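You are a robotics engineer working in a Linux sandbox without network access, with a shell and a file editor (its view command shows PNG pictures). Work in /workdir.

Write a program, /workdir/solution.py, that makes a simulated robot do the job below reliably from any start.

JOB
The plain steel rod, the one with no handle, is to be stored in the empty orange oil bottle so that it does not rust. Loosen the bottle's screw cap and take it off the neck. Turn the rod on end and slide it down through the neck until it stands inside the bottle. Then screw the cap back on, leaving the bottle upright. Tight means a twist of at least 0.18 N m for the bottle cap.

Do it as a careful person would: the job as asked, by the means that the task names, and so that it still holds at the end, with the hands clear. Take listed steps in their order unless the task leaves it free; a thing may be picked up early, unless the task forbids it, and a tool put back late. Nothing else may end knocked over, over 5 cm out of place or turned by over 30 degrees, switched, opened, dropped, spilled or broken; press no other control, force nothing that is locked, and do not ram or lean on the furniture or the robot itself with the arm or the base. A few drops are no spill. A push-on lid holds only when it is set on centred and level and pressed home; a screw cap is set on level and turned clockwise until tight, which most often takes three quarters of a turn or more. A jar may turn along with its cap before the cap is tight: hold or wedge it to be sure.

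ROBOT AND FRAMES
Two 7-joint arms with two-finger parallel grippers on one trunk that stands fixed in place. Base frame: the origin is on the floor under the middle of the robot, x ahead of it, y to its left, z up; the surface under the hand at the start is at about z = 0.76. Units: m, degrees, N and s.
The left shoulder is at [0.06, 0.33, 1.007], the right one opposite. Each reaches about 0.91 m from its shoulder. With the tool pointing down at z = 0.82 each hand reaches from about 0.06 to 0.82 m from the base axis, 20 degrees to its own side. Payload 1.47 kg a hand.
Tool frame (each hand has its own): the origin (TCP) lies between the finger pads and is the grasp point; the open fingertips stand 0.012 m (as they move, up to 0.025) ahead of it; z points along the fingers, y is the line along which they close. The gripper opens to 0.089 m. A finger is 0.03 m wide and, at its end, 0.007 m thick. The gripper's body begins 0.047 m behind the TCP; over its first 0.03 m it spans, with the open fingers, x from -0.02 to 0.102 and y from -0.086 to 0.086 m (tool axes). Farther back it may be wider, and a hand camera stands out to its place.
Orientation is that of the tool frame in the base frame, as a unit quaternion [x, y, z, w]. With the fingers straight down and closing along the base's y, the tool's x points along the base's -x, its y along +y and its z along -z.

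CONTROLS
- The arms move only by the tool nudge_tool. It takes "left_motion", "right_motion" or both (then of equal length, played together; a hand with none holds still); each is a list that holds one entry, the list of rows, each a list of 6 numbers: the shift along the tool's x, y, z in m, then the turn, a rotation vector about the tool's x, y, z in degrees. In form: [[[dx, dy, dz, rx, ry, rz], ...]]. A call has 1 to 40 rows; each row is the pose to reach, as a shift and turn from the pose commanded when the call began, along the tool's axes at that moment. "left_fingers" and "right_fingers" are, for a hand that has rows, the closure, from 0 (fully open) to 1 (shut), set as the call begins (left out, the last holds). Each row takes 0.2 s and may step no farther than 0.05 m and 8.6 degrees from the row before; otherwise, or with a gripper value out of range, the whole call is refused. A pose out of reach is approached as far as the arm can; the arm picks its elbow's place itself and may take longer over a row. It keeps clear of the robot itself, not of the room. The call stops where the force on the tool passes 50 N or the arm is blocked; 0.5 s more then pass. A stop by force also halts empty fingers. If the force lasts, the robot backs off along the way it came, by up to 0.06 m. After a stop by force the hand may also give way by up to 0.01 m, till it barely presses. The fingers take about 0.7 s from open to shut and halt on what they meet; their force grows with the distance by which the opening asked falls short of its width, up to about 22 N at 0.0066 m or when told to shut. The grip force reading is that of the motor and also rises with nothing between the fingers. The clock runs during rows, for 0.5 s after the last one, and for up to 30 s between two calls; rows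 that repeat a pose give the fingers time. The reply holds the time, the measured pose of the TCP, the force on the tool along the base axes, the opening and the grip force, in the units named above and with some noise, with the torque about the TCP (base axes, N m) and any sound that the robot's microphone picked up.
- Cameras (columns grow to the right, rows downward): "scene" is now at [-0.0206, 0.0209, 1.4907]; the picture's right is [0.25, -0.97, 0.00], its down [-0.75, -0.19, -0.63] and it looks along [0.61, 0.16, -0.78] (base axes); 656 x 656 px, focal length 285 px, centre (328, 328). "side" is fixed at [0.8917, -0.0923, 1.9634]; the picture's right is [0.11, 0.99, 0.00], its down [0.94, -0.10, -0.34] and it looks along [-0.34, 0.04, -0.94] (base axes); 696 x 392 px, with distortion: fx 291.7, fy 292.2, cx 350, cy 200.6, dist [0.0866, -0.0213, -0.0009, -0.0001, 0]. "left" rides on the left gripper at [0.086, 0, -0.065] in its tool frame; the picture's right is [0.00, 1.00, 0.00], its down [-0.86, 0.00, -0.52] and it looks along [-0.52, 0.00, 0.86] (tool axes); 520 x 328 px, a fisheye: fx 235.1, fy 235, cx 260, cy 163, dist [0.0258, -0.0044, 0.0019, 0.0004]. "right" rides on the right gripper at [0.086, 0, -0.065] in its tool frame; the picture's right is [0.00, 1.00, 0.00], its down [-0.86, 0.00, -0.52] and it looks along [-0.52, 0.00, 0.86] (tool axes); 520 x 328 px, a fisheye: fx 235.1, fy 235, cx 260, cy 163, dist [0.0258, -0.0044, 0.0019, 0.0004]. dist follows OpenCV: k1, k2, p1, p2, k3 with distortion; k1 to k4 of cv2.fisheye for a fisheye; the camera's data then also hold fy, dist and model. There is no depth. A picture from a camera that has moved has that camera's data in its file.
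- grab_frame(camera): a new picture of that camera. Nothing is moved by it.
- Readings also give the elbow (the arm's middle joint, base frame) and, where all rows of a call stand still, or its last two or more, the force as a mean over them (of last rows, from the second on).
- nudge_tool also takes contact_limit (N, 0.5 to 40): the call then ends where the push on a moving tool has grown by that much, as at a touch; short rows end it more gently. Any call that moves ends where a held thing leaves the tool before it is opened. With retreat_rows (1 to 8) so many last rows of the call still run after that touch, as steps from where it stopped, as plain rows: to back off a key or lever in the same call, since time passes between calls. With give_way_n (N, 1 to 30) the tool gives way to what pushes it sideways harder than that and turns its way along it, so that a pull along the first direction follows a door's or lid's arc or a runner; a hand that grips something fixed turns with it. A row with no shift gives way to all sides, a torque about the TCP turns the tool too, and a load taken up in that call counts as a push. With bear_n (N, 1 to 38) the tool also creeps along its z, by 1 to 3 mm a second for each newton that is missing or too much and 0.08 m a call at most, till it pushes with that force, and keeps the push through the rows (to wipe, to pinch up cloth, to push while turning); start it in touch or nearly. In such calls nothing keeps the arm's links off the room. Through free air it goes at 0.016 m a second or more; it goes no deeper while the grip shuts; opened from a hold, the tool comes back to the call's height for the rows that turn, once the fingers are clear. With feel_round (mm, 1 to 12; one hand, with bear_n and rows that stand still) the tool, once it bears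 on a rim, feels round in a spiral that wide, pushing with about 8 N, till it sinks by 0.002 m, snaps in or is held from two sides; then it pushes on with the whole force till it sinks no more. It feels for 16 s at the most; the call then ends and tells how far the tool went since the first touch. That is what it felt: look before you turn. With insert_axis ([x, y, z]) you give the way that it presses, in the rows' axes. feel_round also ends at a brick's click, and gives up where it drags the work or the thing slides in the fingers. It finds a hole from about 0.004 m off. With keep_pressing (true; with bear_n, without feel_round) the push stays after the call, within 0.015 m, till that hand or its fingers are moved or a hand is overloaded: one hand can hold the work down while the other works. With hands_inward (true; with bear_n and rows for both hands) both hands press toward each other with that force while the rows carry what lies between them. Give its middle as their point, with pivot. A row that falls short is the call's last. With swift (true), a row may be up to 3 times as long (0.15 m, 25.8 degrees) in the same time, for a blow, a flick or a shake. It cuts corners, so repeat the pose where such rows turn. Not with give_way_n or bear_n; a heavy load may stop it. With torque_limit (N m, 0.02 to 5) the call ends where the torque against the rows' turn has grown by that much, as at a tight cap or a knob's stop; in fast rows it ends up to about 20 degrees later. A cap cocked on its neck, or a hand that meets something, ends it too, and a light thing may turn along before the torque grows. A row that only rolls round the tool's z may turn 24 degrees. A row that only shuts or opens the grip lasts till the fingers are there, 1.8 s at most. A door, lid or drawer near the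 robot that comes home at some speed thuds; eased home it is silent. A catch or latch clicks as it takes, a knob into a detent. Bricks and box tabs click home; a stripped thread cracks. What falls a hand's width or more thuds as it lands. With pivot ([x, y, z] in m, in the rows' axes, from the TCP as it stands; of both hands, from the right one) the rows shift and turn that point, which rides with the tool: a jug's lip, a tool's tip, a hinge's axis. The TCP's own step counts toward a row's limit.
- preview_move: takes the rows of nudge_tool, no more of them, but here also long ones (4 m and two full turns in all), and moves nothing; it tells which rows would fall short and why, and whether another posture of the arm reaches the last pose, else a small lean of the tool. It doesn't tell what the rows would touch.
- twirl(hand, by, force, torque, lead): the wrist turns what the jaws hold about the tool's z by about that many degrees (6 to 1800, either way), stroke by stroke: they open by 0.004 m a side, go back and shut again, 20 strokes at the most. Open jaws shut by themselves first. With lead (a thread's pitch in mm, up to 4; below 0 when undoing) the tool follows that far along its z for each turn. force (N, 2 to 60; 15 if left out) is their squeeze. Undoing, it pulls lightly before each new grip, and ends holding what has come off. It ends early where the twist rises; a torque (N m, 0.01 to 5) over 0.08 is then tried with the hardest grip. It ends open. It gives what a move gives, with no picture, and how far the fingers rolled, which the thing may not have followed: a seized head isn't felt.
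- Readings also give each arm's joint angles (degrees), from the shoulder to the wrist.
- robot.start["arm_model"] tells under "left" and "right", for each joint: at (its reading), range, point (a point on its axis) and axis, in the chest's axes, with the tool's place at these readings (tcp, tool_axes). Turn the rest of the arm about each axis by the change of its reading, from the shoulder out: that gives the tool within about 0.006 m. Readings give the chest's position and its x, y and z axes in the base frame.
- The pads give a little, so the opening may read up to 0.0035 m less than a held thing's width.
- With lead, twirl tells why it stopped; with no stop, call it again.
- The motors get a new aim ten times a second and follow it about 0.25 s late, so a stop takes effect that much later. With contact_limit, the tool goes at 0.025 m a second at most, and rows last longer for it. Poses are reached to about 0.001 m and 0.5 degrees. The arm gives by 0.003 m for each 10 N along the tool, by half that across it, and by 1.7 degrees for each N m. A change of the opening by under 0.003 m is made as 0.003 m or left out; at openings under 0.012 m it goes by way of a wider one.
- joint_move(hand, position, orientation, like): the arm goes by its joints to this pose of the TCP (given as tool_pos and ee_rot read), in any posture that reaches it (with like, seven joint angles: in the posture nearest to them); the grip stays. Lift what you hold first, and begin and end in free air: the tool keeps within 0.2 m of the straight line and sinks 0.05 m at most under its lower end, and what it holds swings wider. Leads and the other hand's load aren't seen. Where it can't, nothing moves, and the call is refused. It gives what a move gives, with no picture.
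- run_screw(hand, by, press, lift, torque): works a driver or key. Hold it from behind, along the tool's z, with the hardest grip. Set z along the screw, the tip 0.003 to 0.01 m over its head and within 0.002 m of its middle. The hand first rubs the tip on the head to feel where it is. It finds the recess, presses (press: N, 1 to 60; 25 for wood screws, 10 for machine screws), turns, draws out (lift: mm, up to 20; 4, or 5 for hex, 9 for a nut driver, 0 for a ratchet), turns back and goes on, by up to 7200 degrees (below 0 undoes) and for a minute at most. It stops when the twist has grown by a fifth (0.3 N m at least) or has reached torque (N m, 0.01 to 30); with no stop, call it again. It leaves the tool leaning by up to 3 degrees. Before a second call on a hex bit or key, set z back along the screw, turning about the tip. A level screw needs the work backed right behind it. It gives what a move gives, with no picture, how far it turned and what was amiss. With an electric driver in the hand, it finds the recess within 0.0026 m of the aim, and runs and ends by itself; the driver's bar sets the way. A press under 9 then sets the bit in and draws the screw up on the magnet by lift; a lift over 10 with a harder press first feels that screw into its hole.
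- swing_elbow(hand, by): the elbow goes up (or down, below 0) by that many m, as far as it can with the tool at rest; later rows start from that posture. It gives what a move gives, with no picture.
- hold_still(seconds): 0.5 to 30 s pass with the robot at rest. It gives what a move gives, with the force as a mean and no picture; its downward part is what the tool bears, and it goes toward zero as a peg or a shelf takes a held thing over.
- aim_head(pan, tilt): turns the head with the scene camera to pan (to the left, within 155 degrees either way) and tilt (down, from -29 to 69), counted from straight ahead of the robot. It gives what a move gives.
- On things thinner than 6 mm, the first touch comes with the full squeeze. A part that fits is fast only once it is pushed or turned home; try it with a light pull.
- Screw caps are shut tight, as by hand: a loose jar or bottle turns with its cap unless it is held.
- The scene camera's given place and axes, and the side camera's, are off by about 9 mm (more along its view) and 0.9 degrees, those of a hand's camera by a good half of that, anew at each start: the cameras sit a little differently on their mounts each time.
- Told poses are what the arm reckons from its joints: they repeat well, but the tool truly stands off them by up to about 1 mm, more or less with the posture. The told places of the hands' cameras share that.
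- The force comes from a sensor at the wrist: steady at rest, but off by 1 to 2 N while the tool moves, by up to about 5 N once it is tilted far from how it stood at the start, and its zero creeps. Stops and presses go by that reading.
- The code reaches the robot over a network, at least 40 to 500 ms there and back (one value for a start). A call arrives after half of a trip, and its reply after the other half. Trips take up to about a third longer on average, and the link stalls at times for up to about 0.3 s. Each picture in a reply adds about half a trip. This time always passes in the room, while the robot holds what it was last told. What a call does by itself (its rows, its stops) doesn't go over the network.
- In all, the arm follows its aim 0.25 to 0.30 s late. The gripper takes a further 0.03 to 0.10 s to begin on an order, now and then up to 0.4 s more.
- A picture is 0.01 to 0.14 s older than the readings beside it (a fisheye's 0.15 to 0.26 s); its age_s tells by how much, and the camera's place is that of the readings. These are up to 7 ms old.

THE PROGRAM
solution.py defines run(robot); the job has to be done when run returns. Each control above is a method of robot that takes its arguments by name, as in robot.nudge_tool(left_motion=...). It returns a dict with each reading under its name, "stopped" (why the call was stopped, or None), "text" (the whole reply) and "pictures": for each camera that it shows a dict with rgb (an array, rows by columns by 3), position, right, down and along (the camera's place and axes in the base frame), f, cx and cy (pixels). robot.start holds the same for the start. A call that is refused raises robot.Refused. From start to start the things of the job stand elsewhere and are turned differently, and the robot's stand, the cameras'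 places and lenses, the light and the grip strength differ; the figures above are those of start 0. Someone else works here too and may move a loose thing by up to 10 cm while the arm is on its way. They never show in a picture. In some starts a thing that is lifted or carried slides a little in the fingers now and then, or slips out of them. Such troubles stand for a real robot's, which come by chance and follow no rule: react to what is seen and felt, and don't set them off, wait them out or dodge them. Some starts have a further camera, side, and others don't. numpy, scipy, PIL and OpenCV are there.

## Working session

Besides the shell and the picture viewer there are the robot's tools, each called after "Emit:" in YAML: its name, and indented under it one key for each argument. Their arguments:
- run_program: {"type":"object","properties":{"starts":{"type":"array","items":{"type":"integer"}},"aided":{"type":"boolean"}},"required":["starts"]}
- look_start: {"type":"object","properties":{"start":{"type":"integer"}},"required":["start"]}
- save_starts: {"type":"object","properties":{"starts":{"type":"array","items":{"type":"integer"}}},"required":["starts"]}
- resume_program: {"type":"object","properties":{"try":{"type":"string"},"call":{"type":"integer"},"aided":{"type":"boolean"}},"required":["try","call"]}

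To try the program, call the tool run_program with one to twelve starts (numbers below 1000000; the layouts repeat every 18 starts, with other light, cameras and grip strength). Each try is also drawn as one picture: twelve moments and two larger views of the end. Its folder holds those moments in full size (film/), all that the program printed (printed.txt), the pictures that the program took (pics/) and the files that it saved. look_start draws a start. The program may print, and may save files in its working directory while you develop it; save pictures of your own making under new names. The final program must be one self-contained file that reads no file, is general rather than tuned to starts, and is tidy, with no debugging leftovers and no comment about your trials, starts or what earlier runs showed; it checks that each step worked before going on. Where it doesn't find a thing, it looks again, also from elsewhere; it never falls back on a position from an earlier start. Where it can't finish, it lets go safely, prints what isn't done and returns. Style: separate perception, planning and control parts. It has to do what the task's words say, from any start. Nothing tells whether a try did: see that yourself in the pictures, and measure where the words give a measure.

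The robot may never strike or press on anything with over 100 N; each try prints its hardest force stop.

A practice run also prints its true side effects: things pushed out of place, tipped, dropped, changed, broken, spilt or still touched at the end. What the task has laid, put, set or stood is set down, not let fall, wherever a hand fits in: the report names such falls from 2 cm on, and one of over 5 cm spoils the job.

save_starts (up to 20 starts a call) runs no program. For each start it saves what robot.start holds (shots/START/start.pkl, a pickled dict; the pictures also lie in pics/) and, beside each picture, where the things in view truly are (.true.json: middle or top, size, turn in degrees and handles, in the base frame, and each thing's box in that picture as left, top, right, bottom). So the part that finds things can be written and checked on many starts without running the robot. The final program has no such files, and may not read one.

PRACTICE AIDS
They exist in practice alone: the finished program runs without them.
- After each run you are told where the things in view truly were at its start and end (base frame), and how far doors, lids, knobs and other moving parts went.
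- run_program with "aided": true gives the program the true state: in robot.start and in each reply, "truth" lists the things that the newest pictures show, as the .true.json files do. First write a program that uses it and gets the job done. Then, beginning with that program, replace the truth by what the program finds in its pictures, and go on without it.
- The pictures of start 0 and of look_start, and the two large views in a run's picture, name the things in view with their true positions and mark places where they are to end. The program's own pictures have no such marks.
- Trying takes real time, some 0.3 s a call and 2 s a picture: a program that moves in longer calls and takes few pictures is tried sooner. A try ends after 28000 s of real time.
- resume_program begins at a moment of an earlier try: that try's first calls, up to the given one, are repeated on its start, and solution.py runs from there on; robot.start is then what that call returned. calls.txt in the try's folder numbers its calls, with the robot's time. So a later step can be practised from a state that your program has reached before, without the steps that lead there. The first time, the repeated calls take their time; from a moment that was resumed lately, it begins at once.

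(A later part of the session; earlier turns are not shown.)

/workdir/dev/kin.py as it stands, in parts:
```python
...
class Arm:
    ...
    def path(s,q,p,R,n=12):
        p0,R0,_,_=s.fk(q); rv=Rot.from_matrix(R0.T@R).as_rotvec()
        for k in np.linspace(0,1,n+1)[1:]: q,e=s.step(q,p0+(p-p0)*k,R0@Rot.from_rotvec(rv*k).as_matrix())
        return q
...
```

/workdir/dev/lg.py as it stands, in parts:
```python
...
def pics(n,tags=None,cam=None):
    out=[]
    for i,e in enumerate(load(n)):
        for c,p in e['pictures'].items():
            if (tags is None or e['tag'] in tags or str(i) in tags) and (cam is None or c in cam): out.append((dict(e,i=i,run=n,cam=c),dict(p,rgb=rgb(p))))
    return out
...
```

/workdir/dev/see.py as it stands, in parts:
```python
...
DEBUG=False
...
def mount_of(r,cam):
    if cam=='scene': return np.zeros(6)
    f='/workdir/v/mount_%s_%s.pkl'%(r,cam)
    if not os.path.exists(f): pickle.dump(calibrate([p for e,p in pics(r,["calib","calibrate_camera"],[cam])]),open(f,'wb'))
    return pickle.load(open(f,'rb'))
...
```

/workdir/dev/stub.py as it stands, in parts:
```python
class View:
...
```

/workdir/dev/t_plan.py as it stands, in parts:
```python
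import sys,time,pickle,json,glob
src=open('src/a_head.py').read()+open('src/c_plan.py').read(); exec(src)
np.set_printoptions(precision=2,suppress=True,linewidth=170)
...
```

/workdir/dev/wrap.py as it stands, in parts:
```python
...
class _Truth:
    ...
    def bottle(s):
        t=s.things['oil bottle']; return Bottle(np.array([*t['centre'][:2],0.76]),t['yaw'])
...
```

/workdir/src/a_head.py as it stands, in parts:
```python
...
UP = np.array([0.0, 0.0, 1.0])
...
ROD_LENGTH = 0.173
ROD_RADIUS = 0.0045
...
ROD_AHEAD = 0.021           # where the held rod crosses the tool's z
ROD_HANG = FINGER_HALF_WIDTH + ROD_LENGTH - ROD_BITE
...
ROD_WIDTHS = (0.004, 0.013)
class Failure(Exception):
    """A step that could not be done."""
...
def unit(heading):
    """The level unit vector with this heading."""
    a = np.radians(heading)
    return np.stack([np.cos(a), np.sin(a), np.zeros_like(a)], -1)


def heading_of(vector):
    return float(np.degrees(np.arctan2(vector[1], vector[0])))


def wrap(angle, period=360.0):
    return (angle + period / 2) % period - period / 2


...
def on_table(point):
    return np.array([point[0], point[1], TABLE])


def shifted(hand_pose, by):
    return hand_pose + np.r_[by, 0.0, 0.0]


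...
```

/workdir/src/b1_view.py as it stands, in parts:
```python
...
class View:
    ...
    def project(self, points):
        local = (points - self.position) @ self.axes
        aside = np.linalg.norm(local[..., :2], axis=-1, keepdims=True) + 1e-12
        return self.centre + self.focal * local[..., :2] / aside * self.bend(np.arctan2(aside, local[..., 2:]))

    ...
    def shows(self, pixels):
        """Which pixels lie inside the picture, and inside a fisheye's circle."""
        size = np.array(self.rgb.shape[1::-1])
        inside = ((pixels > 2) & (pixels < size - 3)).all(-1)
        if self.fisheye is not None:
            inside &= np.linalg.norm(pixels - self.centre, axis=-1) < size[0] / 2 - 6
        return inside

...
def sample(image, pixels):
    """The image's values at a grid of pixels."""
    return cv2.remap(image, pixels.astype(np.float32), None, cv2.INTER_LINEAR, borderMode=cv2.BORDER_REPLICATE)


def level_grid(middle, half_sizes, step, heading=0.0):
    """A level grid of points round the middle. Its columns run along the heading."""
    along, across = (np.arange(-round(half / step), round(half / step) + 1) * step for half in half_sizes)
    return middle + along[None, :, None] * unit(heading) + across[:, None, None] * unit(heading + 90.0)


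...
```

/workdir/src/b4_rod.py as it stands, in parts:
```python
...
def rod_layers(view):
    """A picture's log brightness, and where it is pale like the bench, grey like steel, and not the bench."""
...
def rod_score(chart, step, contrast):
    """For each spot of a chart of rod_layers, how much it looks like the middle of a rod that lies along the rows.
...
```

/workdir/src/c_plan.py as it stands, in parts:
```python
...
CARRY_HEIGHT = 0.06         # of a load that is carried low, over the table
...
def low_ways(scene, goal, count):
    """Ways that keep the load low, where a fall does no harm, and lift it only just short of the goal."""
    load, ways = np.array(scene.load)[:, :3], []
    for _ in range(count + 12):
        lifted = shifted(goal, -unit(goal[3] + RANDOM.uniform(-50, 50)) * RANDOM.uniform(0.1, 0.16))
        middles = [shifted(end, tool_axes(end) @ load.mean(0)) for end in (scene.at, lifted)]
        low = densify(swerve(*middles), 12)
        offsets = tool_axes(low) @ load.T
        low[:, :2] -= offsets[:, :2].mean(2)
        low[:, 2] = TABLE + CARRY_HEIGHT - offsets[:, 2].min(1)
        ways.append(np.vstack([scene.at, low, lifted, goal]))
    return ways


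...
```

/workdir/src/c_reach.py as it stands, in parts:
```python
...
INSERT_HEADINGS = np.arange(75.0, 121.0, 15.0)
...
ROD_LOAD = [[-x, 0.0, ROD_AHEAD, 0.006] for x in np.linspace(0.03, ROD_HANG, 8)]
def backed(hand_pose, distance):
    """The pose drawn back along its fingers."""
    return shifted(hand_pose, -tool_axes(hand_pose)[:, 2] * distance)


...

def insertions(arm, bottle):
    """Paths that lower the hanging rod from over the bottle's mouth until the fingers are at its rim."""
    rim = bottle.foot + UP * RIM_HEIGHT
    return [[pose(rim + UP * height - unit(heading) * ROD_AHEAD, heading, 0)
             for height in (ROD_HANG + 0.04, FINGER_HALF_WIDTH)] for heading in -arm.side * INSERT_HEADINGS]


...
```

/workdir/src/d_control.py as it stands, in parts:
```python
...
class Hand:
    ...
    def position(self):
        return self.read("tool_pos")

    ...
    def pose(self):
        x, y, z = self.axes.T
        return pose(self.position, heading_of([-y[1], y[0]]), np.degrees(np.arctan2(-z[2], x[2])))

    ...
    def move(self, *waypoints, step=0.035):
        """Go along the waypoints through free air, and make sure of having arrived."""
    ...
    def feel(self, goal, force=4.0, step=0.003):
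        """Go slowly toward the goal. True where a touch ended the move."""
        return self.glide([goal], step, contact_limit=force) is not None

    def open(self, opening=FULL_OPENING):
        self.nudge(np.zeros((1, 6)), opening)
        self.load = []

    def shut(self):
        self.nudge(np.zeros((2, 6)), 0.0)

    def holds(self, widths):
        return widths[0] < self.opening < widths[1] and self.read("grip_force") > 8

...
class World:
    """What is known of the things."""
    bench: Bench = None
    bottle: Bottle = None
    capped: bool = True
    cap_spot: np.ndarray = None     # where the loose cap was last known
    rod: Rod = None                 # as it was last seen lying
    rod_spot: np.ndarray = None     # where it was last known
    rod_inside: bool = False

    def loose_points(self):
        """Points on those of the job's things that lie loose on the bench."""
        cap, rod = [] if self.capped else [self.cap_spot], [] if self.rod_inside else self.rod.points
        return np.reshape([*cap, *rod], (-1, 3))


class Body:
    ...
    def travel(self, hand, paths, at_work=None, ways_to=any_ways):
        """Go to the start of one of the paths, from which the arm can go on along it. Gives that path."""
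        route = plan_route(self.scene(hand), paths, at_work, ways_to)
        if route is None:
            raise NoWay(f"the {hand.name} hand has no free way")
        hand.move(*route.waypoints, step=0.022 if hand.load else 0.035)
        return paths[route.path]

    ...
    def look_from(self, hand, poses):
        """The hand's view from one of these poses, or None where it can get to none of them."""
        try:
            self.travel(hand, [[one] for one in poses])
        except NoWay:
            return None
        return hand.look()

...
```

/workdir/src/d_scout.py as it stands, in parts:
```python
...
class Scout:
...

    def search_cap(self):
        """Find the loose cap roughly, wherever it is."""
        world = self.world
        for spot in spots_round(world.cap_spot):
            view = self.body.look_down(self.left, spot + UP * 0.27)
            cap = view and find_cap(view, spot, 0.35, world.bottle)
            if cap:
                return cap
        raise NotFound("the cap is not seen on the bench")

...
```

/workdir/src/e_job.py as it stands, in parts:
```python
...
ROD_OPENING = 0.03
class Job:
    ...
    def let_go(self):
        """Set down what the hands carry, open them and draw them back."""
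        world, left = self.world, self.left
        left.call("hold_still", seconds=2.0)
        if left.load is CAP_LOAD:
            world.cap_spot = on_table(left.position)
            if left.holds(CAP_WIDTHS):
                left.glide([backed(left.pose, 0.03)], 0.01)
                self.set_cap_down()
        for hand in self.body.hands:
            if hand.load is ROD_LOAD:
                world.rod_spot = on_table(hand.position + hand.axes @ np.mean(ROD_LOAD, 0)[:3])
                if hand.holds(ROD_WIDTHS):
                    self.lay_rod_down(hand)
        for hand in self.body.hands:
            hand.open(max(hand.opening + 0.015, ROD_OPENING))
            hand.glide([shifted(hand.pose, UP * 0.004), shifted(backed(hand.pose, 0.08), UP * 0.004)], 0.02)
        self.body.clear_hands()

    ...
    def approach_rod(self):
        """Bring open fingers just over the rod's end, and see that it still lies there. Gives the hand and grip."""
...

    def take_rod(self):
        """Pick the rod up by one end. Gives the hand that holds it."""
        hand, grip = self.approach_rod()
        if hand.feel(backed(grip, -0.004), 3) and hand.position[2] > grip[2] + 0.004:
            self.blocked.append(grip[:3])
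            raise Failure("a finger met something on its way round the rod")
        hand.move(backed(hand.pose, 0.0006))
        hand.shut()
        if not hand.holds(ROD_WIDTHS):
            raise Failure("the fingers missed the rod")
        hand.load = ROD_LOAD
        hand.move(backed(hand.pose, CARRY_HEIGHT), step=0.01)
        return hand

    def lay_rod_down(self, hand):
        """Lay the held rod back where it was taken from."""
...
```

View /workdir/v/a.png

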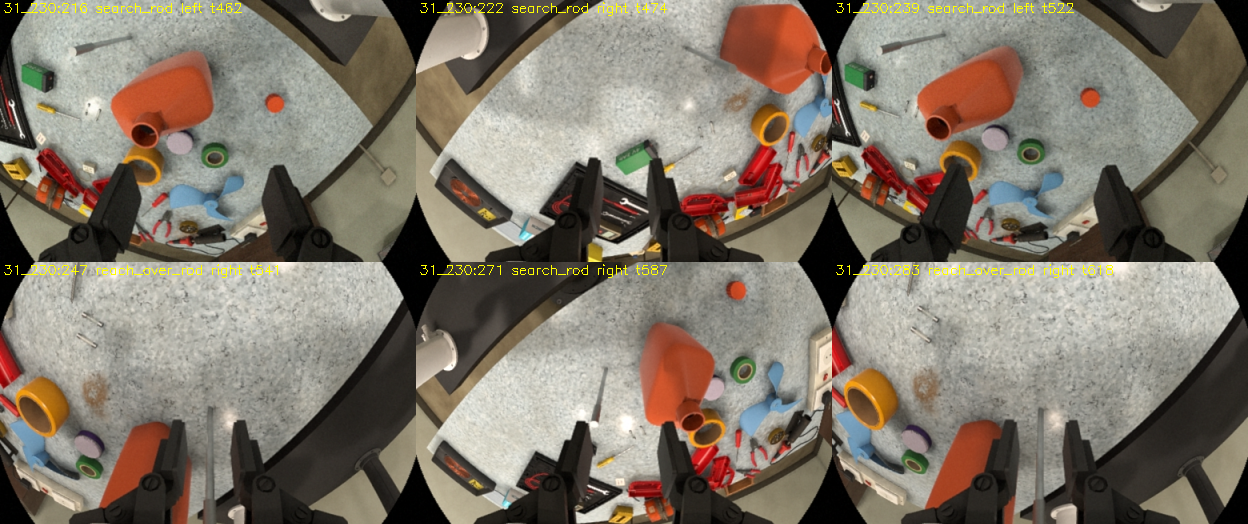

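```bash
cd /workdir; cat src/b4_rod.py src/b1_view.py; grep -h "FAIL in .*\(rod\).*slipped" runs/0{19,2?,3?}_*/log.txt | sed "s/| cap {[^}]*}//; s/what the.*slipped out//; s/'seen.*//" | cut -c1-150
```

```text
# ----------------------------------------------------------------------------------------------------------------
# Perception: the rod
# ----------------------------------------------------------------------------------------------------------------

def rod_layers(view):
    """A picture's log brightness, and where it is pale like the bench, grey like steel, and not the bench."""
    rows, columns = np.indices(view.rgb.shape[:2])
    shown = view.shows(np.stack([columns, rows], -1))
    smooth = blur(view.rgb, 0.7)
    bench, grey = pale(smooth), smooth.min(-1) > 0.55 * smooth.max(-1)
    layers = [np.log(view.rgb.mean(-1) + 10), bench & shown, grey & shown, ~bench & shown]
    return np.stack(layers, -1).astype(np.float32)


def box(image, along, across, step):
    """The mean over a box of this size (m), in a chart with this step."""
    size = tuple(int(length / step) // 2 * 2 + 1 for length in (along, across))
    return cv2.blur(image, size, borderType=cv2.BORDER_CONSTANT)


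def rod_score(chart, step, contrast):
    """For each spot of a chart of rod_layers, how much it looks like the middle of a rod that lies along the rows.

    A rod has sharp straight streaks on both sides of its axis, and beyond them smooth ground that is alike on both
    sides. Up to half of it may reach out over the bench's edge.
    """
    def sides(image, inner, outer):
        image, shift = box(image, 0, outer - inner, step), round((inner + outer) / 2 / step)
        return np.array([np.roll(image, shift, 0), np.roll(image, -shift, 0)])

    light, bench, grey, _ = np.moveaxis(box(chart, 0.03, 0, step), -1, 0)
    slope = np.gradient(light, step, axis=0)
    sharp = np.abs(slope - box(slope, 0, 0.008, step))
    streaked = sides(sharp, 0.002, 0.006).min(0) - sides(sharp, 0.007, 0.012).mean(0)
    alike = np.clip((0.45 - np.ptp(sides(light, 0.008, 0.01), axis=0)) / 0.2, 0, 1)
    steel = np.tanh(np.maximum(streaked, 0) / contrast) * grey * alike
    lying = steel * sides(bench, 0.008, 0.01).prod(0)
    score = np.minimum(box(steel, ROD_LENGTH, 0, step), 2 * box(lying, ROD_LENGTH, 0, step))
    margin = round(0.014 / step)
    score[:margin] = score[-margin:] = 0
    return score


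def best_rod(view, layers, middle, radius, headings, step, contrast):
    """The score, middle and heading of what looks most like a lying rod within the radius of the middle."""
    found = []
    for heading in headings:
        grid = level_grid(middle, (radius + ROD_LENGTH / 2, radius + 0.014), step, heading)
        score = rod_score(sample(layers, view.project(grid)), step, contrast)
        spot = np.unravel_index(score.argmax(), score.shape)
        found.append((score[spot], grid[spot], heading))
    return max(found, key=lambda candidate: candidate[0])


def rod_end(view, layers, near, outward):
    """How well each spot round this one, going outward, fits as a rod's end; and the rod's width there."""
    step, window, inner = 0.0005, 20, slice(10, 45)
    strip = sample(layers, view.project(level_grid(near, (0.035, 0.0085), step, outward)))
    light, centre = strip[..., 0], len(strip) // 2
    detail = light - ndimage.gaussian_filter1d(light, 6, axis=0, mode="nearest")
    own = detail[:, inner].mean(1)
    likeness = np.where(strip[[0, -1], :, 3].max(0) > 0.5, (light[centre] - light[[0, -1]].max(0)) / 0.4,
                        own @ detail / (own @ own + 1e-6))
    fit = np.correlate(likeness.clip(-0.2, 1.2), np.repeat([1.0, -1.0], window), "same") / window
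    ray = near - view.position
    parallax = 0.5 * ROD_RADIUS * (ray @ unit(outward)) / -ray[2]
    slope = np.gradient(ndimage.gaussian_filter1d(light[:, inner].mean(1), 1.0))
    flanks = np.maximum([-slope[centre - 5:centre - 16:-1], slope[centre + 5:centre + 16]], 0) ** 3 + 1e-12
    width = step * (flanks @ np.arange(5, 16) / flanks.sum(1)).sum()
    return np.interp(np.arange(-30, 31) + parallax / step, np.arange(len(fit)) - len(fit) // 2, fit), width


def find_rod(view, middle, radius):
    """The rod that lies on the bench within the radius of the middle, thick end first, or None."""
    layers, middle = rod_layers(view), middle + UP * ROD_RADIUS
    score, middle, heading = best_rod(view, layers, middle, radius, np.arange(0.0, 180.0, 1.5), 0.00125, 12.0)
    if DEBUG: print('score %.2f' % score, end=' ')
    if score < 0.5:
        return None
    _, middle, heading = best_rod(view, layers, middle, 0.006, heading + np.arange(-3, 3.1, 0.25), 0.0005, 60.0)
    half = unit(heading) * ROD_LENGTH / 2
    for _ in range(2):
        ahead, width_ahead = rod_end(view, layers, middle + half, heading)
        behind, width_behind = rod_end(view, layers, middle - half, heading + 180)
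        middle = middle + unit(heading) * 0.0005 * ((ahead + behind[::-1]).argmax() - 30)
    if DEBUG: print('ends %.2f widths %.1f %.1f' % ((ahead + behind[::-1]).max(), 1000 * width_ahead, 1000 * width_behind), end=' ')
    return Rod(middle + np.outer([1, -1] if width_ahead > width_behind else [-1, 1], half))


def find_hanging_rod(view, before, grip, ahead, length):
    """The rod that hangs from the grip and may lean along ahead, from what has changed since the picture before.

    Gives a point on its axis at the grip's height and its downward direction, or None.
    """
    change = np.log((view.rgb + 30) / (before.rgb + 30))
    change = np.tanh(np.abs(change - ndimage.median_filter(change, (1, 25, 1))).mean(-1) / 0.3)
    offsets, leans = np.arange(-0.024, 0.0241, 0.0005), np.radians(np.arange(-16, 16.1, 0.25))
    downs = np.sin(leans)[:, None] * ahead - np.cos(leans)[:, None] * UP
    depths = np.linspace(0.03, length - 0.008, 30)
    tops = grip + offsets[:, None, None] * ahead
    cover = np.array([sample(change, view.project(tops + depths[:, None] * down)).mean(1) for down in downs])
    cover = ndimage.gaussian_filter1d(cover, 4, axis=1)
    score = cover[:, 24:-24] - 0.5 * (cover[:, :-48] + cover[:, 48:])
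    lean, offset = np.unravel_index(score.argmax(), score.shape)
    if DEBUG: print('hang %.2f' % score.max(), end=' ')
    return (grip + offsets[24 + offset] * ahead, downs[lean]) if score.max() > 0.2 else None

# ----------------------------------------------------------------------------------------------------------------
# Perception: cameras
# ----------------------------------------------------------------------------------------------------------------

class View:
    """One picture with its camera. mount is the camera's shift (m) and turn (rad) from its told place, in its axes."""

    def __init__(self, picture, mount=np.zeros(6)):
        self.picture, self.mount = picture, mount
        self.rgb = np.asarray(picture["rgb"], np.float32)[..., :3]
        told = np.column_stack([picture["right"], picture["down"], picture["along"]])
        self.position = np.asarray(picture["position"]) + told @ mount[:3]
        self.axes = told @ Rotation.from_rotvec(mount[3:]).as_matrix()
        self.focal = np.array([picture["f"], picture.get("fy", picture["f"])])
        self.centre = np.array([picture["cx"], picture["cy"]]) - 0.5
        self.fisheye = np.asarray(picture["dist"]) if picture.get("model") == "fisheye" else None

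    def bend(self, angle):
        """The distance from the picture's centre, in focal lengths, of a ray at this angle to the camera's axis."""
        if self.fisheye is None:
            return np.tan(np.minimum(angle, 1.5))
        return angle * np.polyval(np.r_[self.fisheye[::-1], 1.0], angle ** 2)

    def project(self, points):
        local = (points - self.position) @ self.axes
        aside = np.linalg.norm(local[..., :2], axis=-1, keepdims=True) + 1e-12
        return self.centre + self.focal * local[..., :2] / aside * self.bend(np.arctan2(aside, local[..., 2:]))

    def rays(self, pixels):
        offset = (pixels - self.centre) / self.focal
        aside = np.linalg.norm(offset, axis=-1, keepdims=True) + 1e-12
        angles = np.linspace(0, 1.5, 1500)
        angle = np.interp(aside, self.bend(angles), angles)
        return np.concatenate([offset / aside * np.sin(angle), np.cos(angle)], -1) @ self.axes.T

    def on_level(self, pixels, z):
        """Where the rays of these pixels meet the level plane at z."""
        rays = self.rays(pixels)
        return self.position + rays * (z - self.position[2]) / rays[..., 2:]

    def shows(self, pixels):
        """Which pixels lie inside the picture, and inside a fisheye's circle."""
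        size = np.array(self.rgb.shape[1::-1])
        inside = ((pixels > 2) & (pixels < size - 3)).all(-1)
        if self.fisheye is not None:
            inside &= np.linalg.norm(pixels - self.centre, axis=-1) < size[0] / 2 - 6
        return inside

    def chart(self, points):
        """The colours at a grid of points, and where they are in view."""
        pixels = self.project(points)
        return sample(self.rgb, pixels), self.shows(pixels)


def sample(image, pixels):
    """The image's values at a grid of pixels."""
    return cv2.remap(image, pixels.astype(np.float32), None, cv2.INTER_LINEAR, borderMode=cv2.BORDER_REPLICATE)


def level_grid(middle, half_sizes, step, heading=0.0):
    """A level grid of points round the middle. Its columns run along the heading."""
    along, across = (np.arange(-round(half / step), round(half / step) + 1) * step for half in half_sizes)
    return middle + along[None, :, None] * unit(heading) + across[:, None, None] * unit(heading + 90.0)


def blur(image, sigma):
    return cv2.GaussianBlur(image.astype(np.float32), (0, 0), sigma)


def peak_offset(before, peak, after):
    """Where a parabola through three evenly spaced values peaks, in steps from the middle one."""
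    return np.clip(0.5 * (after - before) / np.maximum(2 * peak - before - after, 1e-9), -0.5, 0.5)


def pale(rgb):
    """Which colours are light and nearly grey, as the bench's top is."""
    most, least = rgb.max(-1), rgb.min(-1)
    return (least > 0.6 * most) & (most > 0.45 * np.percentile(most, 85))


def texture_matches(first, second, grid, reach):
    """Pairs of pixels at which two views show the same spot of the bench's grain."""
    half, charts, usable = 14, [], []
    for view in (first, second):
        colours, shown = view.chart(grid)
        rays = grid - view.position
        steep = -rays[..., 2] > 0.55 * np.linalg.norm(rays, axis=-1)
        grey = np.log(colours.mean(-1) + 5)
        charts.append(blur(grey, 0.8) - blur(grey, 3.0))
        usable.append(shown & steep & pale(blur(colours, 2.0)))
    usable = ndimage.minimum_filter(usable[0] & usable[1], 2 * half + 1)
    spots, edge = [], half + reach
    for row in range(edge, grid.shape[0] - edge, half):
        for column in range(edge, grid.shape[1] - edge, half):
            if not usable[row, column]:
                continue
            patch = charts[0][row - half:row + half + 1, column - half:column + half + 1]
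            window = charts[1][row - edge:row + edge + 1, column - edge:column + edge + 1]
            fit = cv2.matchTemplate(window, patch, cv2.TM_CCOEFF_NORMED)
            i, j = np.unravel_index(fit.argmax(), fit.shape)
            if fit[i, j] > 0.5 and 0 < min(i, j) and max(i, j) < 2 * reach:
                down = i - reach + peak_offset(*fit[i - 1:i + 2, j])
                right = j - reach + peak_offset(*fit[i, j - 1:j + 2])
                moved = down * (grid[1, 0] - grid[0, 0]) + right * (grid[0, 1] - grid[0, 0])
                spots.append([grid[row, column], grid[row, column] + moved])
    spots = np.reshape(spots, (-1, 2, 3))
    return first.project(spots[:, 0]), second.project(spots[:, 1])


def calibrate(pictures):
    """The mount of a hand's camera that makes its pictures of the bench agree, or None where they don't."""
    mount, spread = np.zeros(6), np.array([0.005] * 3 + [0.009] * 3)
    pairs = list(combinations(range(len(pictures)), 2))
    for reach in (16, 4):
        views = [View(picture, mount) for picture in pictures]
        middle = np.mean([view.on_level(view.centre, TABLE) for view in views], 0)
        grid = level_grid(middle, (0.4, 0.4), 0.0015)
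        matches = [texture_matches(views[a], views[b], grid, reach) for a, b in pairs]

        def misfits(mount):
            views = [View(picture, mount) for picture in pictures]
            return np.concatenate([(views[a].on_level(first, TABLE) - views[b].on_level(second, TABLE))[:, :2]
                                   for (a, b), (first, second) in zip(pairs, matches)])

        mount = least_squares(lambda m: np.r_[misfits(m).ravel() / 0.0005, m / spread], mount,
                              x_scale=spread, loss="soft_l1").x
    agreeing = np.linalg.norm(misfits(mount), axis=1) < 0.001
    if DEBUG: print([len(m[0]) for m in matches], agreeing.mean(), np.median(np.linalg.norm(misfits(mount), axis=1)))
    return mount if agreeing.sum() >= 30 and agreeing.mean() > 0.6 else None
[352] FAIL in take_rod   rod {'centre': [0.276, -0.079, 0.765], 'yaw': -90.0, 'tilt': 1, 'foot_top_z': [0.759, 0.771], 
[345] FAIL in take_rod   rod {'centre': [0.532, -0.222, 0.765], 'yaw': 106.0, 'tilt': 1, 'foot_top_z': [0.759, 0.771], 
[410] FAIL in store_rod   rod {'centre': [0.456, -0.087, 0.765], 'yaw': 99.0, 'tilt': 1, 'foot_top_z': [0.759, 0.771], 
[274] FAIL in take_rod   rod {'centre': [0.399, -0.209, 0.765], 'yaw': 60.0, 'tilt': 1, 'foot_top_z': [0.759, 0.771], 
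[382] FAIL in store_rod   rod {'centre': [0.41, -0.15, 0.765], 'yaw': 71.0, 'tilt': 45, 'foot_top_z': [0.757, 0.773], 
[451] FAIL in take_rod   rod {'centre': [0.409, -0.156, 0.765], 'yaw': 70.0, 'tilt': 45, 'foot_top_z': [0.757, 0.773], 
[522] FAIL in take_rod   rod {'centre': [0.408, -0.157, 0.765], 'yaw': 71.0, 'tilt': 45, 'foot_top_z': [0.757, 0.773], 
[239] FAIL in take_rod   rod {'centre': [0.302, 0.005, 0.765], 'yaw': -91.0, 'tilt': 90, 'foot_top_z': [0.759, 0.771], 
[305] FAIL in take_rod   rod {'centre': [0.304, 0.007, 0.765], 'yaw': -91.0, 'tilt': 90, 'foot_top_z': [0.759, 0.771], 
[288] FAIL in store_rod   rod {'centre': [0.426, 0.118, 0.767], 'yaw': -99.0, 'tilt': 45, 'foot_top_z': [0.759, 0.776], 
[375] FAIL in take_rod   rod {'centre': [0.424, 0.107, 0.765], 'yaw': -100.0, 'tilt': 45, 'foot_top_z': [0.757, 0.773], 
[479] FAIL in store_rod   rod {'centre': [0.499, 0.267, 0.765], 'yaw': 51.0, 'tilt': 45, 'foot_top_z': [0.757, 0.773], 
[274] FAIL in take_rod   rod {'centre': [0.389, -0.257, 0.765], 'yaw': 107.0, 'tilt': 1, 'foot_top_z': [0.759, 0.771], 
[385] FAIL in store_rod   rod {'centre': [0.43, -0.345, 0.765], 'yaw': 111.0, 'tilt': 167, 'foot_top_z': [0.758, 0.772], 
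[472] FAIL in store_rod   rod {'centre': [0.452, -0.222, 0.838], 'yaw': -164.0, 'tilt': 121, 'foot_top_z': [0.761, 0.914], 
[538] FAIL in take_rod   rod {'centre': [0.504, -0.173, 0.765], 'yaw': -144.0, 'tilt': 45, 'foot_top_z': [0.757, 0.773], 
[253] FAIL in store_rod   rod {'centre': [0.22, -0.255, 0.801], 'yaw': 169.0, 'tilt': 153, 'foot_top_z': [0.761, 0.842], 
[288] FAIL in store_rod   rod {'centre': [0.449, -0.207, 0.765], 'yaw': -150.0, 'tilt': 43, 'foot_top_z': [0.757, 0.773], 
[372] FAIL in store_rod   rod {'centre': [0.406, 0.143, 0.765], 'yaw': -79.0, 'tilt': 45, 'foot_top_z': [0.757, 0.773], 
[285] FAIL in store_rod   rod {'centre': [0.463, -0.177, 0.765], 'yaw': -173.0, 'tilt': 1, 'foot_top_z': [0.759, 0.771], 
[347] FAIL in take_rod   rod {'centre': [0.462, -0.177, 0.765], 'yaw': -174.0, 'tilt': 1, 'foot_top_z': [0.759, 0.771], 
[274] FAIL in store_rod   rod {'centre': [0.48, -0.184, 0.765], 'yaw': -141.0, 'tilt': 1, 'foot_top_z': [0.759, 0.771], 
[264] FAIL in take_rod   rod {'centre': [0.389, -0.206, 0.765], 'yaw': 58.0, 'tilt': 130, 'foot_top_z': [0.757, 0.773], 
[355] FAIL in store_rod   rod {'centre': [0.423, -0.045, 0.765], 'yaw': -89.0, 'tilt': 135, 'foot_top_z': [0.757, 0.773], 
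[418] FAIL in take_rod   rod {'centre': [0.424, -0.042, 0.765], 'yaw': -89.0, 'tilt': 135, 'foot_top_z': [0.757, 0.773], 
[496] FAIL in store_rod   rod {'centre': [0.411, 0.094, 0.846], 'yaw': 47.0, 'tilt': 84, 'foot_top_z': [0.76, 0.933], 
[577] FAIL in store_rod   rod {'centre': [0.374, 0.025, 0.765], 'yaw': 64.0, 'tilt': 1, 'foot_top_z': [0.759, 0.771], 
[690] FAIL in store_rod   rod {'centre': [0.383, 0.033, 0.765], 'yaw': 53.0, 'tilt': 1, 'foot_top_z': [0.759, 0.771], 
[382] FAIL in take_rod   rod {'centre': [0.387, -0.063, 0.765], 'yaw': -18.0, 'tilt': 1, 'foot_top_z': [0.759, 0.771], 
[265] FAIL in store_rod   rod {'centre': [0.336, -0.114, 0.765], 'yaw': 88.0, 'tilt': 179, 'foot_top_z': [0.759, 0.771], 
[334] FAIL in store_rod   rod {'centre': [0.384, -0.08, 0.765], 'yaw': 133.0, 'tilt': 135, 'foot_top_z': [0.757, 0.773], 
[406] FAIL in store_rod   rod {'centre': [0.398, -0.067, 0.765], 'yaw': -171.0, 'tilt': 135, 'foot_top_z': [0.757, 0.773], 
[478] FAIL in store_rod   rod {'centre': [0.369, 0.008, 0.765], 'yaw': -79.0, 'tilt': 90, 'foot_top_z': [0.759, 0.771], 
[559] FAIL in store_rod   rod {'centre': [0.516, 0.06, 0.765], 'yaw': 78.0, 'tilt': 127, 'foot_top_z': [0.757, 0.773], 
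[333] FAIL in store_rod   rod {'centre': [0.289, -0.196, 0.765], 'yaw': 113.0, 'tilt': 1, 'foot_top_z': [0.759, 0.771], 
[419] FAIL in store_rod   rod {'centre': [0.355, -0.135, 0.765], 'yaw': -177.0, 'tilt': 96, 'foot_top_z': [0.758, 0.771], 
[299] FAIL in take_rod   rod {'centre': [0.366, -0.134, 0.765], 'yaw': 67.0, 'tilt': 1, 'foot_top_z': [0.759, 0.771], 
[358] FAIL in take_rod   rod {'centre': [0.365, -0.133, 0.765], 'yaw': 66.0, 'tilt': 1, 'foot_top_z': [0.759, 0.771], 
[282] FAIL in take_rod   rod {'centre': [0.387, -0.064, 0.765], 'yaw': -18.0, 'tilt': 1, 'foot_top_z': [0.759, 0.771], 
[347] FAIL in store_rod   rod {'centre': [0.4, 0.152, 0.847], 'yaw': -14.0, 'tilt': 88, 'foot_top_z': [0.76, 0.933], 
[305] FAIL in store_rod   rod {'centre': [0.431, -0.075, 0.765], 'yaw': -98.0, 'tilt': 45, 'foot_top_z': [0.757, 0.773], 
[302] FAIL in store_rod   rod {'centre': [0.36, 0.049, 0.847], 'yaw': 59.0, 'tilt': 91, 'foot_top_z': [0.76, 0.933], 
[687] FAIL in take_rod   rod {'centre': [0.398, 0.035, 0.765], 'yaw': -158.0, 'tilt': 90, 'foot_top_z': [0.759, 0.771], 
[274] FAIL in take_rod   rod {'centre': [0.401, -0.207, 0.765], 'yaw': 61.0, 'tilt': 1, 'foot_top_z': [0.759, 0.771], 
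[332] FAIL in take_rod   rod {'centre': [0.402, -0.207, 0.765], 'yaw': 60.0, 'tilt': 1, 'foot_top_z': [0.759, 0.771], 
```

```bash
cd /workdir && cat > /tmp/e.py <<'E'
import sys,re; sys.path.insert(0,'dev'); from sub import sub
sub('b4_rod.py','''def find_hanging_rod(''','''def standing_score(view, feet):
    """For each spot of a grid on the bench, how much the view looks as if the rod stood on end there."""
    step, layers, under = 0.00125, rod_layers(view), on_table(view.position)
    offsets = feet - under
    ranges, facing = np.linalg.norm(offsets, axis=-1), heading_of(offsets.mean((0, 1)))
    bearings = wrap(np.degrees(np.arctan2(offsets[..., 1], offsets[..., 0])) - facing)
    heights, score = np.arange(0, ROD_LENGTH, step), np.zeros(ranges.shape)
    for radius in np.arange(max(ranges.min(), 0.06), ranges.max(), 0.004):
        turns = np.arange(-90, 90, np.degrees(step / radius))
        wall = under + radius * unit(facing + turns)[:, None] + heights[:, None] * UP
        along_ring = rod_score(sample(layers, view.project(wall)), step, 12.0)[:, len(heights) // 2]
        ring = np.abs(ranges - radius) <= 0.002
        score[ring] = np.interp(bearings[ring], turns, along_ring)
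    return score


def find_standing_rod(views, middle, radius):
    """The foot of the rod that at least two of the views show standing on end near the middle, or None."""
    if len(views) < 2:
        return None
    feet = level_grid(middle, (radius, radius), 0.001)
    scores = np.sort([standing_score(view, feet) for view in views], axis=0)
    best = np.unravel_index(scores.sum(0).argmax(), feet.shape[:2])
    if DEBUG: print('standing', scores[(slice(None), *best)].round(2), feet[best].round(4), end=' ')
    return feet[best] if scores[-2][best] > 0.5 else None


def find_hanging_rod(''')
E
python3 /tmp/e.py; cat dev/see.py | head -30; grep calibrate runs/031_start230/log.txt | cut -c1-100; ls dev
```

```text
import glob,sys
sys.path.insert(0,'/workdir/dev')
from lg import *
DEBUG=False
for f in sorted(glob.glob('/workdir/src/[ab]*.py')): exec(compile(open(f).read(),f,'exec'))
np.set_printoptions(precision=4,suppress=True,linewidth=200)
def t_bottle(e):
    t=e['truth']['oil bottle']; return Bottle(np.array([*t['centre'][:2],0.76]),t['yaw'])
import os,pickle
def mount_of(r,cam):
    if cam=='scene': return np.zeros(6)
    f='/workdir/v/mount_%s_%s.pkl'%(r,cam)
    if not os.path.exists(f): pickle.dump(calibrate([p for e,p in pics(r,["calib","calibrate_camera"],[cam])]),open(f,'wb'))
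    return pickle.load(open(f,'rb'))
R12=['12_%d'%k for k in (2,4,5,6,7,8,9,10,11,12)]
def save(im,name='a'): cv2.imwrite('/workdir/v/%s.png'%name,np.clip(im,0,255).astype(np.uint8)[...,::-1] if im.ndim==3 else np.clip(im,0,255).astype(np.uint8))
def u8(im):
    im=np.clip(im,0,255).astype(np.uint8)
    return np.ascontiguousarray(im[...,::-1]) if im.ndim==3 else cv2.cvtColor(im,cv2.COLOR_GRAY2BGR)
import pickle,json
@functools.lru_cache(100)
def shot(n):
    st=pickle.load(open('/workdir/shots/%d/start.pkl'%n,'rb')); tr={}
    for f in glob.glob('/workdir/shots/%d/pics/*.true.json'%n):
        j=json.load(open(f)); j=j if isinstance(j,list) else j.get('things',j)
        for t in j: tr[t['name']]=t
    return dict(st,truth=tr)
SHOTS=[0]+list(range(2,18))
def t_rod(e):
    t=e['truth']['steel rod']; c=np.array(t['centre']); u=unit(float(t['yaw']))*ROD_LENGTH/2; return Rod(np.array([c-u,c+u]))
[40]      #23 calibrate: [ 0.0041  0.0021  0.0097  0.0007  0.0075 -0.0094] | [164, 218, 286, 329, 83
[70]      #39 calibrate: [ 0.0014 -0.0012 -0.0002 -0.0031 -0.0137 -0.0055] | [159, 172, 260, 275, 84
e1.py
e2.py
e3.py
e4.py
e5.py
e6.py
e7.py
e8.py
explib.py
kin.py
lg.py
mkrodset.py
old_job.py
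pl.py
pp.py
see.py
stub.py
study.py
sub.py
t_bot.py
t_cal.py
t_cal2.py
t_cap.py
t_carry.py
t_col.py
t_fall.py
t_fing.py
t_hang.py
t_hang2.py
t_held.py
t_in.py
t_jolt.py
t_low.py
t_low2.py
t_m.py
t_plan.py
t_rod.py
t_rodset.py
t_rodset2.py
t_rodv.py
t_seat.py
t_seat2.py
t_shape.py
t_start.py
t_v.py
wrap.py
x_seat.py
```

```bash
cd /workdir && cat > dev/t_stand.py <<'E'
import sys,time; sys.path.insert(0,'/workdir/dev')
from see import *
r='31_230'; foot=np.array([.36,.049,.76]); feet=level_grid(foot+[.01,-.01,0],(.05,.05),.001); V={}
for e,p in pics(r,None,['left','right']):
    if 100<e['i']<340:
        v=View(p,mount_of(r,e['cam'])); 
        if not v.shows(v.project(foot)): continue
        t=time.time(); s=standing_score(v,feet); b=np.unravel_index(s.argmax(),s.shape); V[e['i']]=v
        print(e['i'],e['tag'],'stands' if 146<e['i']<290 else 'no','range %.2f h %.2f az %.0f'%(np.linalg.norm((v.position-foot)[:2]),v.position[2]-.76,heading_of(v.position-foot)),'score %.2f'%s.max(),(1000*(feet[b]-foot))[:2].round(),'%.1fs'%(time.time()-t))
for pair in [(166,239),(216,271),(166,172),(222,271),(157,166,239)]:
    if all(k in V for k in pair): print(pair,find_standing_rod([V[k] for k in pair],foot+[.01,-.01,0],.05))
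E
python3 dev/t_stand.py; cat dev/x_seat.py
```

```text
104 measure_bottle no range 0.20 h 0.36 az 82 score 0.11 [-4. 38.] 0.2s
107 measure_bottle no range 0.20 h 0.36 az 82 score 0.12 [-4. 38.] 0.2s
117 search_rod no range 0.26 h 0.36 az -108 score 0.12 [ -6. -36.] 0.3s
122 reach_over_rod no range 0.40 h 0.21 az -83 score 0.03 [53. -3.] 0.4s
131 search_rod no range 0.26 h 0.36 az -108 score 0.12 [ -7. -33.] 0.3s
136 reach_over_rod no range 0.35 h 0.21 az -91 score 0.05 [17. -9.] 0.3s
139 approach_rod no range 0.40 h 0.12 az -88 score 0.00 [ 49. -55.] 0.4s
157 measure_bottle stands range 0.04 h 0.36 az 77 score 0.08 [60.  9.] 0.1s
166 search_rod stands range 0.09 h 0.36 az 148 score 0.94 [-1.  1.] 0.1s
172 search_rod stands range 0.13 h 0.35 az 124 score 0.91 [ 2. -1.] 0.2s
178 search_rod stands range 0.12 h 0.35 az -129 score 0.65 [-12. -14.] 0.2s
181 search_rod stands range 0.08 h 0.36 az 36 score 0.70 [6. 4.] 0.1s
184 search_rod stands range 0.11 h 0.36 az -166 score 0.94 [-4. -1.] 0.1s
188 search_rod stands range 0.07 h 0.36 az 14 score 0.29 [ 41. -39.] 0.1s
195 search_rod stands range 0.18 h 0.35 az 120 score 0.92 [-2.  6.] 0.2s
202 reach_over_rod stands range 0.16 h 0.21 az -60 score 0.57 [ 2. -4.] 0.2s
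206 reach_over_rod stands range 0.10 h 0.21 az -61 score 0.68 [-10.  19.] 0.1s
210 search_rod stands range 0.10 h 0.35 az 145 score 0.94 [0. 1.] 0.2s
216 search_rod stands range 0.14 h 0.35 az 124 score 0.92 [ 2. -1.] 0.2s
222 search_rod stands range 0.12 h 0.36 az -136 score 0.68 [-7. -8.] 0.2s
225 search_rod stands range 0.08 h 0.35 az 47 score 0.85 [1. 0.] 0.1s
228 search_rod stands range 0.10 h 0.36 az 171 score 0.94 [-2.  1.] 0.1s
239 search_rod stands range 0.18 h 0.35 az 121 score 0.94 [-1.  3.] 0.2s
247 reach_over_rod stands range 0.15 h 0.21 az -60 score 0.52 [-2.  2.] 0.2s
261 measure_bottle stands range 0.04 h 0.36 az 76 score 0.09 [60.  1.] 0.1s
271 search_rod stands range 0.16 h 0.36 az 136 score 0.93 [1. 0.] 0.2s
276 search_rod stands range 0.21 h 0.35 az 123 score 0.94 [-1.  3.] 0.3s
283 reach_over_rod stands range 0.16 h 0.21 az -57 score 0.68 [ 3. -5.] 0.2s
288 reach_over_rod stands range 0.09 h 0.21 az -58 score 0.60 [-12.  20.] 0.1s
293 reach_over_rod no range 0.27 h 0.21 az 126 score 0.07 [-24.  24.] 0.4s
300 search_rod no range 0.19 h 0.35 az 152 score 0.14 [21. 37.] 0.3s
308 reach_over_rod no range 0.09 h 0.21 az -140 score 0.76 [-12. -32.] 0.1s
311 approach_rod no range 0.14 h 0.13 az -147 score 0.39 [ -2. -28.] 0.2s
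326 measure_bottle no range 0.04 h 0.36 az 77 score 0.12 [55. -1.] 0.1s
334 search_rod no range 0.04 h 0.36 az 116 score 0.26 [ 57. -55.] 0.1s
338 reach_over_rod no range 0.09 h 0.21 az -140 score 0.75 [ -9. -32.] 0.1s
(166, 239) [0.36 0.05 0.76]
(216, 271) [0.361 0.049 0.76 ]
(166, 172) [0.36 0.05 0.76]
(222, 271) [0.362 0.049 0.76 ]
(157, 166, 239) [0.36 0.05 0.76]
def run(robot):
    w=World(); b=Body(robot,w); L=b.left; rng=np.random.default_rng(1)
    g=lambda n:(T.things.get(n) or {})
    st=lambda:(np.array(g('steel rod')['centre']),g('steel rod')['tilt'],g('bottle cap')['centre'][2])
    L.call("hold_still",seconds=.5); z0=shifted(L.pose,-0.0008*unit(L.pose[3]))
    for k in range(16):
        mode=('free','held')[k>=8]
        p=shifted(z0,[*rng.uniform(-.0005,.0005,2),0]); L.glide([p],.005); a=st()
        if mode=='held':
            L.feel(backed(p,-0.022),4,0.002); c=st(); L.open(.05); L.call('hold_still',seconds=.5)
        else:
            L.feel(backed(p,-0.016),4,0.002); c=st(); L.open(.05); L.call('hold_still',seconds=.5)
        e=st()
        if c[2]>.976: print(k,'rim'); break
        L.glide([backed(z0,-0.0197)],.003); L.shut()
        L.nudge(np.outer(np.linspace(4,30,8),[0,0,0,0,0,1]),bear_n=5,torque_limit=.2); f=st()
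        r=L.call('twirl',hand='left',by=-400,lead=-3,force=20,torque=1.0); L.shut()
        L.glide([pose(z0[:3],L.pose[3])],.005); L.glide([z0],.02); h=st()
        print(k,mode,'cap',c[2],e[2],f[2],h[2],'rod moved',[round(1000*np.linalg.norm(y[0]-x[0])) for x,y in ((a,e),(e,f),(f,h))],h[1],str(r['stopped'])[:22])
```

```bash
cd /workdir && python3 dev/t_low.py > /tmp/low0.txt; cat > /tmp/e.py <<'E'
import sys,re; sys.path.insert(0,'dev'); from sub import sub
sub('c_plan.py','''    """Ways that keep the load low, where a fall does no harm, and lift it only just short of the goal."""''',
'''    """Ways that keep the rod low, where a fall does no harm, and lift it just short of the goal, leaning away."""''')
sub('c_plan.py','''        middles = [shifted(end, tool''','''        lifted[4] -= 10
        middles = [shifted(end, tool''')
sub('d_control.py','''    rod_inside: bool = False
''','''    rod_may_stand: bool = False     # it was lost while it hung upright
    rod_inside: bool = False
''')
sub('d_scout.py','''    def search_cap(self):''','''    def search_standing_rod(self, hand):
        """The foot of the rod if it has landed on end where this hand lost it, else None."""
        spot, headings = self.world.rod_spot, -hand.arm.side * np.array([45.0, 105.0, 165.0])
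        poses = [pose(spot + 0.05 * unit(heading) + UP * 0.3, heading) for heading in headings]
        views = [self.body.look_from(hand, [one]) for one in poses]
        return find_standing_rod([view for view in views if view], spot, 0.05)

    def search_cap(self):''')
sub('c_reach.py','''def insertions(arm, bottle):''','''def standing_grips(arm, foot):
    """Paths that bring the level hand down round the top of the rod that stands on this foot."""
    return [[pose(foot + UP * height - unit(heading) * (ROD_AHEAD - ROD_RADIUS), heading, 0)
             for height in (ROD_HANG + 0.1, ROD_HANG)] for heading in -arm.side * INSERT_HEADINGS]


def insertions(arm, bottle):''')
sub('e_job.py','''                    self.lay_rod_down(hand)
''','''                    self.lay_rod_down(hand)
                world.rod_may_stand = abs(hand.pose[4]) < 20
''')
sub('e_job.py','''    def take_rod(self):
        """Pick the rod up by one end. Gives the hand that holds it."""
        hand, grip = self.approach_rod()
        if hand.feel(backed(grip, -0.004), 3) and hand.position[2] > grip[2] + 0.004:
            self.blocked.append(grip[:3])
            raise Failure("a finger met something on its way round the rod")
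        hand.move(backed(hand.pose, 0.0006))
        hand.shut()
        if not hand.holds(ROD_WIDTHS):
            raise Failure("the fingers missed the rod")
        hand.load = ROD_LOAD
        hand.move(backed(hand.pose, CARRY_HEIGHT), step=0.01)
        return hand
''','''    def reach_round_lying_rod(self):
        """Put open fingers round the end of the lying rod, just off the bench. Gives the hand."""
        hand, grip = self.approach_rod()
        if hand.feel(backed(grip, -0.004), 3) and hand.position[2] > grip[2] + 0.004:
            self.blocked.append(grip[:3])
            raise Failure("a finger met something on its way round the rod")
        hand.move(backed(hand.pose, 0.0006))
        return hand

    def reach_round_standing_rod(self):
        """Put open fingers round the top of the rod if it stands on end. Gives the hand, or None."""
        hand = self.left if self.world.rod_spot[1] > self.world.bottle.foot[1] else self.right
        foot = self.scout.search_standing_rod(hand)
        if foot is None:
            self.world.rod_may_stand = False
            return None
        hand.open(ROD_OPENING)
        if hand.feel(self.body.travel(hand, standing_grips(hand.arm, foot))[1], 3, 0.005):
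            raise Failure("a finger met the top of the rod")
        return hand

    def take_rod(self):
        """Pick the rod up by one end. Gives the hand that holds it."""
        hand = self.world.rod_may_stand and self.reach_round_standing_rod() or self.reach_round_lying_rod()
        hand.shut()
        if not hand.holds(ROD_WIDTHS):
            raise Failure("the fingers missed the rod")
        hand.load = ROD_LOAD
        hand.move(shifted(hand.pose, UP * CARRY_HEIGHT), step=0.01)
        return hand
''')
E
python3 /tmp/e.py; python3 dev/t_low.py > /tmp/low1.txt; paste -d'\n' <(cut -d'|' -f2- /tmp/low0.txt) <(cut -d'|' -f2- /tmp/low1.txt) | paste - -; tail -32 dev/wrap.py; sed -n 144,149p runs/031_start230/calls.txt
```

```text
 e0 1.50 low 0.71 len 0.87 0s | e1 1.50 low 0.71 len 1.24 0s	 e0 1.50 low 0.71 len 0.88 0s | e1 1.50 low 0.71 len 1.29 0s
 e0 0.73 low 0.48 len 1.05 1s | e1 1.00 low 0.71 len 0.86 0s	 e0 0.73 low 0.71 len 1.21 1s | e1 1.00 low 0.71 len 1.03 0s
 e0 0.98 low 0.71 len 1.49 0s | e1 1.32 low 0.71 len 0.82 0s	 e0 0.98 low 0.59 len 1.55 1s | e1 1.32 low 0.71 len 0.86 0s
 e0 1.19 low 0.71 len 0.98 0s | e1 1.06 low 0.71 len 1.06 0s	 e0 1.19 low 0.58 len 1.09 0s | e1 1.06 low 0.71 len 1.19 0s
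 e0 0.92 low 0.53 len 0.99 1s | e1 0.39 low 0.43 len 1.14 1s	 e0 0.92 low 0.71 len 1.07 0s | e1 0.39 low 0.42 len 1.18 1s
 e0 1.32 low 0.71 len 1.38 0s | e1 1.07 low 0.71 len 0.82 0s	 e0 1.32 low 0.71 len 1.42 0s | e1 1.07 low 0.71 len 0.87 0s
 e0 1.50 low 0.71 len 0.92 1s | e1 0.31 low 0.43 len 1.64 0s	 e0 1.50 low 0.54 len 0.80 0s | e1 0.31 low NONE 2s gen 0.67
 e0 1.08 low 0.71 len 0.89 0s | e1 1.30 low 0.71 len 1.71 0s	 e0 1.05 low 0.71 len 1.00 0s | e1 1.30 low 0.71 len 1.79 0s
 e0 1.50 low 0.71 len 1.74 0s | e1 1.50 low 0.71 len 0.81 0s	 e0 1.50 low 0.71 len 1.93 0s | e1 1.50 low 0.71 len 0.87 0s
 e0 1.26 low 0.71 len 0.89 0s | e1 1.39 low 0.71 len 1.08 0s	 e0 1.26 low 0.71 len 1.07 0s | e1 1.39 low 0.62 len 1.19 0s
 e0 0.68 low 0.71 len 1.05 0s | e1 1.42 low 0.71 len 0.86 0s	 e0 0.67 low 0.58 len 1.15 0s | e1 1.42 low 0.64 len 0.95 0s
 e0 1.26 low 0.57 len 1.36 0s | e1 1.21 low 0.71 len 0.77 0s	 e0 1.26 low 0.71 len 1.60 1s | e1 1.21 low 0.71 len 0.87 0s
 e0 1.13 low 0.71 len 0.88 0s | e1 0.22 low 0.22 len 1.49 2s	 e0 1.13 low 0.71 len 0.90 1s | e1 0.08 low 0.42 len 1.61 1s
 e0 1.38 low 0.63 len 1.36 0s | e1 1.11 low 0.71 len 0.79 0s	 e0 1.38 low 0.71 len 1.33 1s | e1 1.11 low 0.71 len 0.84 0s
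 e0 1.50 low 0.71 len 1.47 0s | e1 --	 e0 1.50 low 0.56 len 1.50 0s | e1 --
 e0 1.50 low 0.71 len 1.23 0s | e1 1.17 low 0.71 len 0.83 0s	 e0 1.50 low 0.71 len 1.30 1s | e1 1.17 low 0.60 len 0.95 0s
 e0 1.05 low 0.71 len 1.59 0s | e1 1.45 low 0.71 len 0.83 0s	 e0 1.05 low 0.71 len 1.93 0s | e1 1.45 low 0.71 len 0.97 0s
        return out
    globals()[name]=g
for _n in 'calibrate find_bottle refind_bottle align find_mouth find_cap fit_held_cap cap_height find_rod find_hanging_rod plan_route turn_for_hold best_rod_end shift_aside parking_spot'.split(): _watch(_n)
def _trace(cls,name):
    f=getattr(cls,name)
    def g(self,*a,**k):
        old=T.tag; T.tag=name
        if cls is Job: LOG('#%d %s'%(len(T.log)-1,name))
        try: return f(self,*a,**k)
        except Failure as e:
            if not hasattr(e,'told'): e.told=1; LOG('FAIL in',name,e,'| cap',T.get('bottle cap'),'rod',T.get('steel rod'))
            raise
        finally: T.tag=old
    setattr(cls,name,g)
for _c in (Job,Scout):
    for _n,_f in list(vars(_c).items()):
        if callable(_f) and _n not in('__init__','bottle_views'): _trace(_c,_n)
_feel,_shut,_call=Hand.feel,Hand.shut,Hand.call
def _f(s,g,*a,**k):
    o=_feel(s,g,*a,**k); LOG('     feel',s.name,o,'short by',((s.position-g[:3])*1000).round(1),s.read('contact_force')); return o
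def _s(s): _shut(s); LOG('     shut',s.name,s.opening,s.read('grip_force'))
def _c(s,control,**k):
    r=_call(s,control,**k)
    if control=='twirl' or 'bear_n' in k: LOG('     ',control,r['text'].split('\n')[-3:] if control=='twirl' else '',r['stopped'],s.pose.round(4),s.read('ft_torque'),s.read('contact_force'))
    return r
Hand.feel,Hand.shut,Hand.call=_f,_s,_c
_run=run
def run(robot):
    try: _run(_Proxy(robot))
    except Exception: LOG(_tb.format_exc()); print(_tb.format_exc()[-300:])
    open('log.txt','w').write('\n'.join(_LOG)+'\n')
    _pk.dump(T.log,open('log.pkl','wb'))
144 289.5 s nudge_tool
145 297.1 s nudge_tool
146 302.1 s nudge_tool
147 304.6 s hold_still
148 305.6 s nudge_tool
149 307.8 s nudge_tool
```

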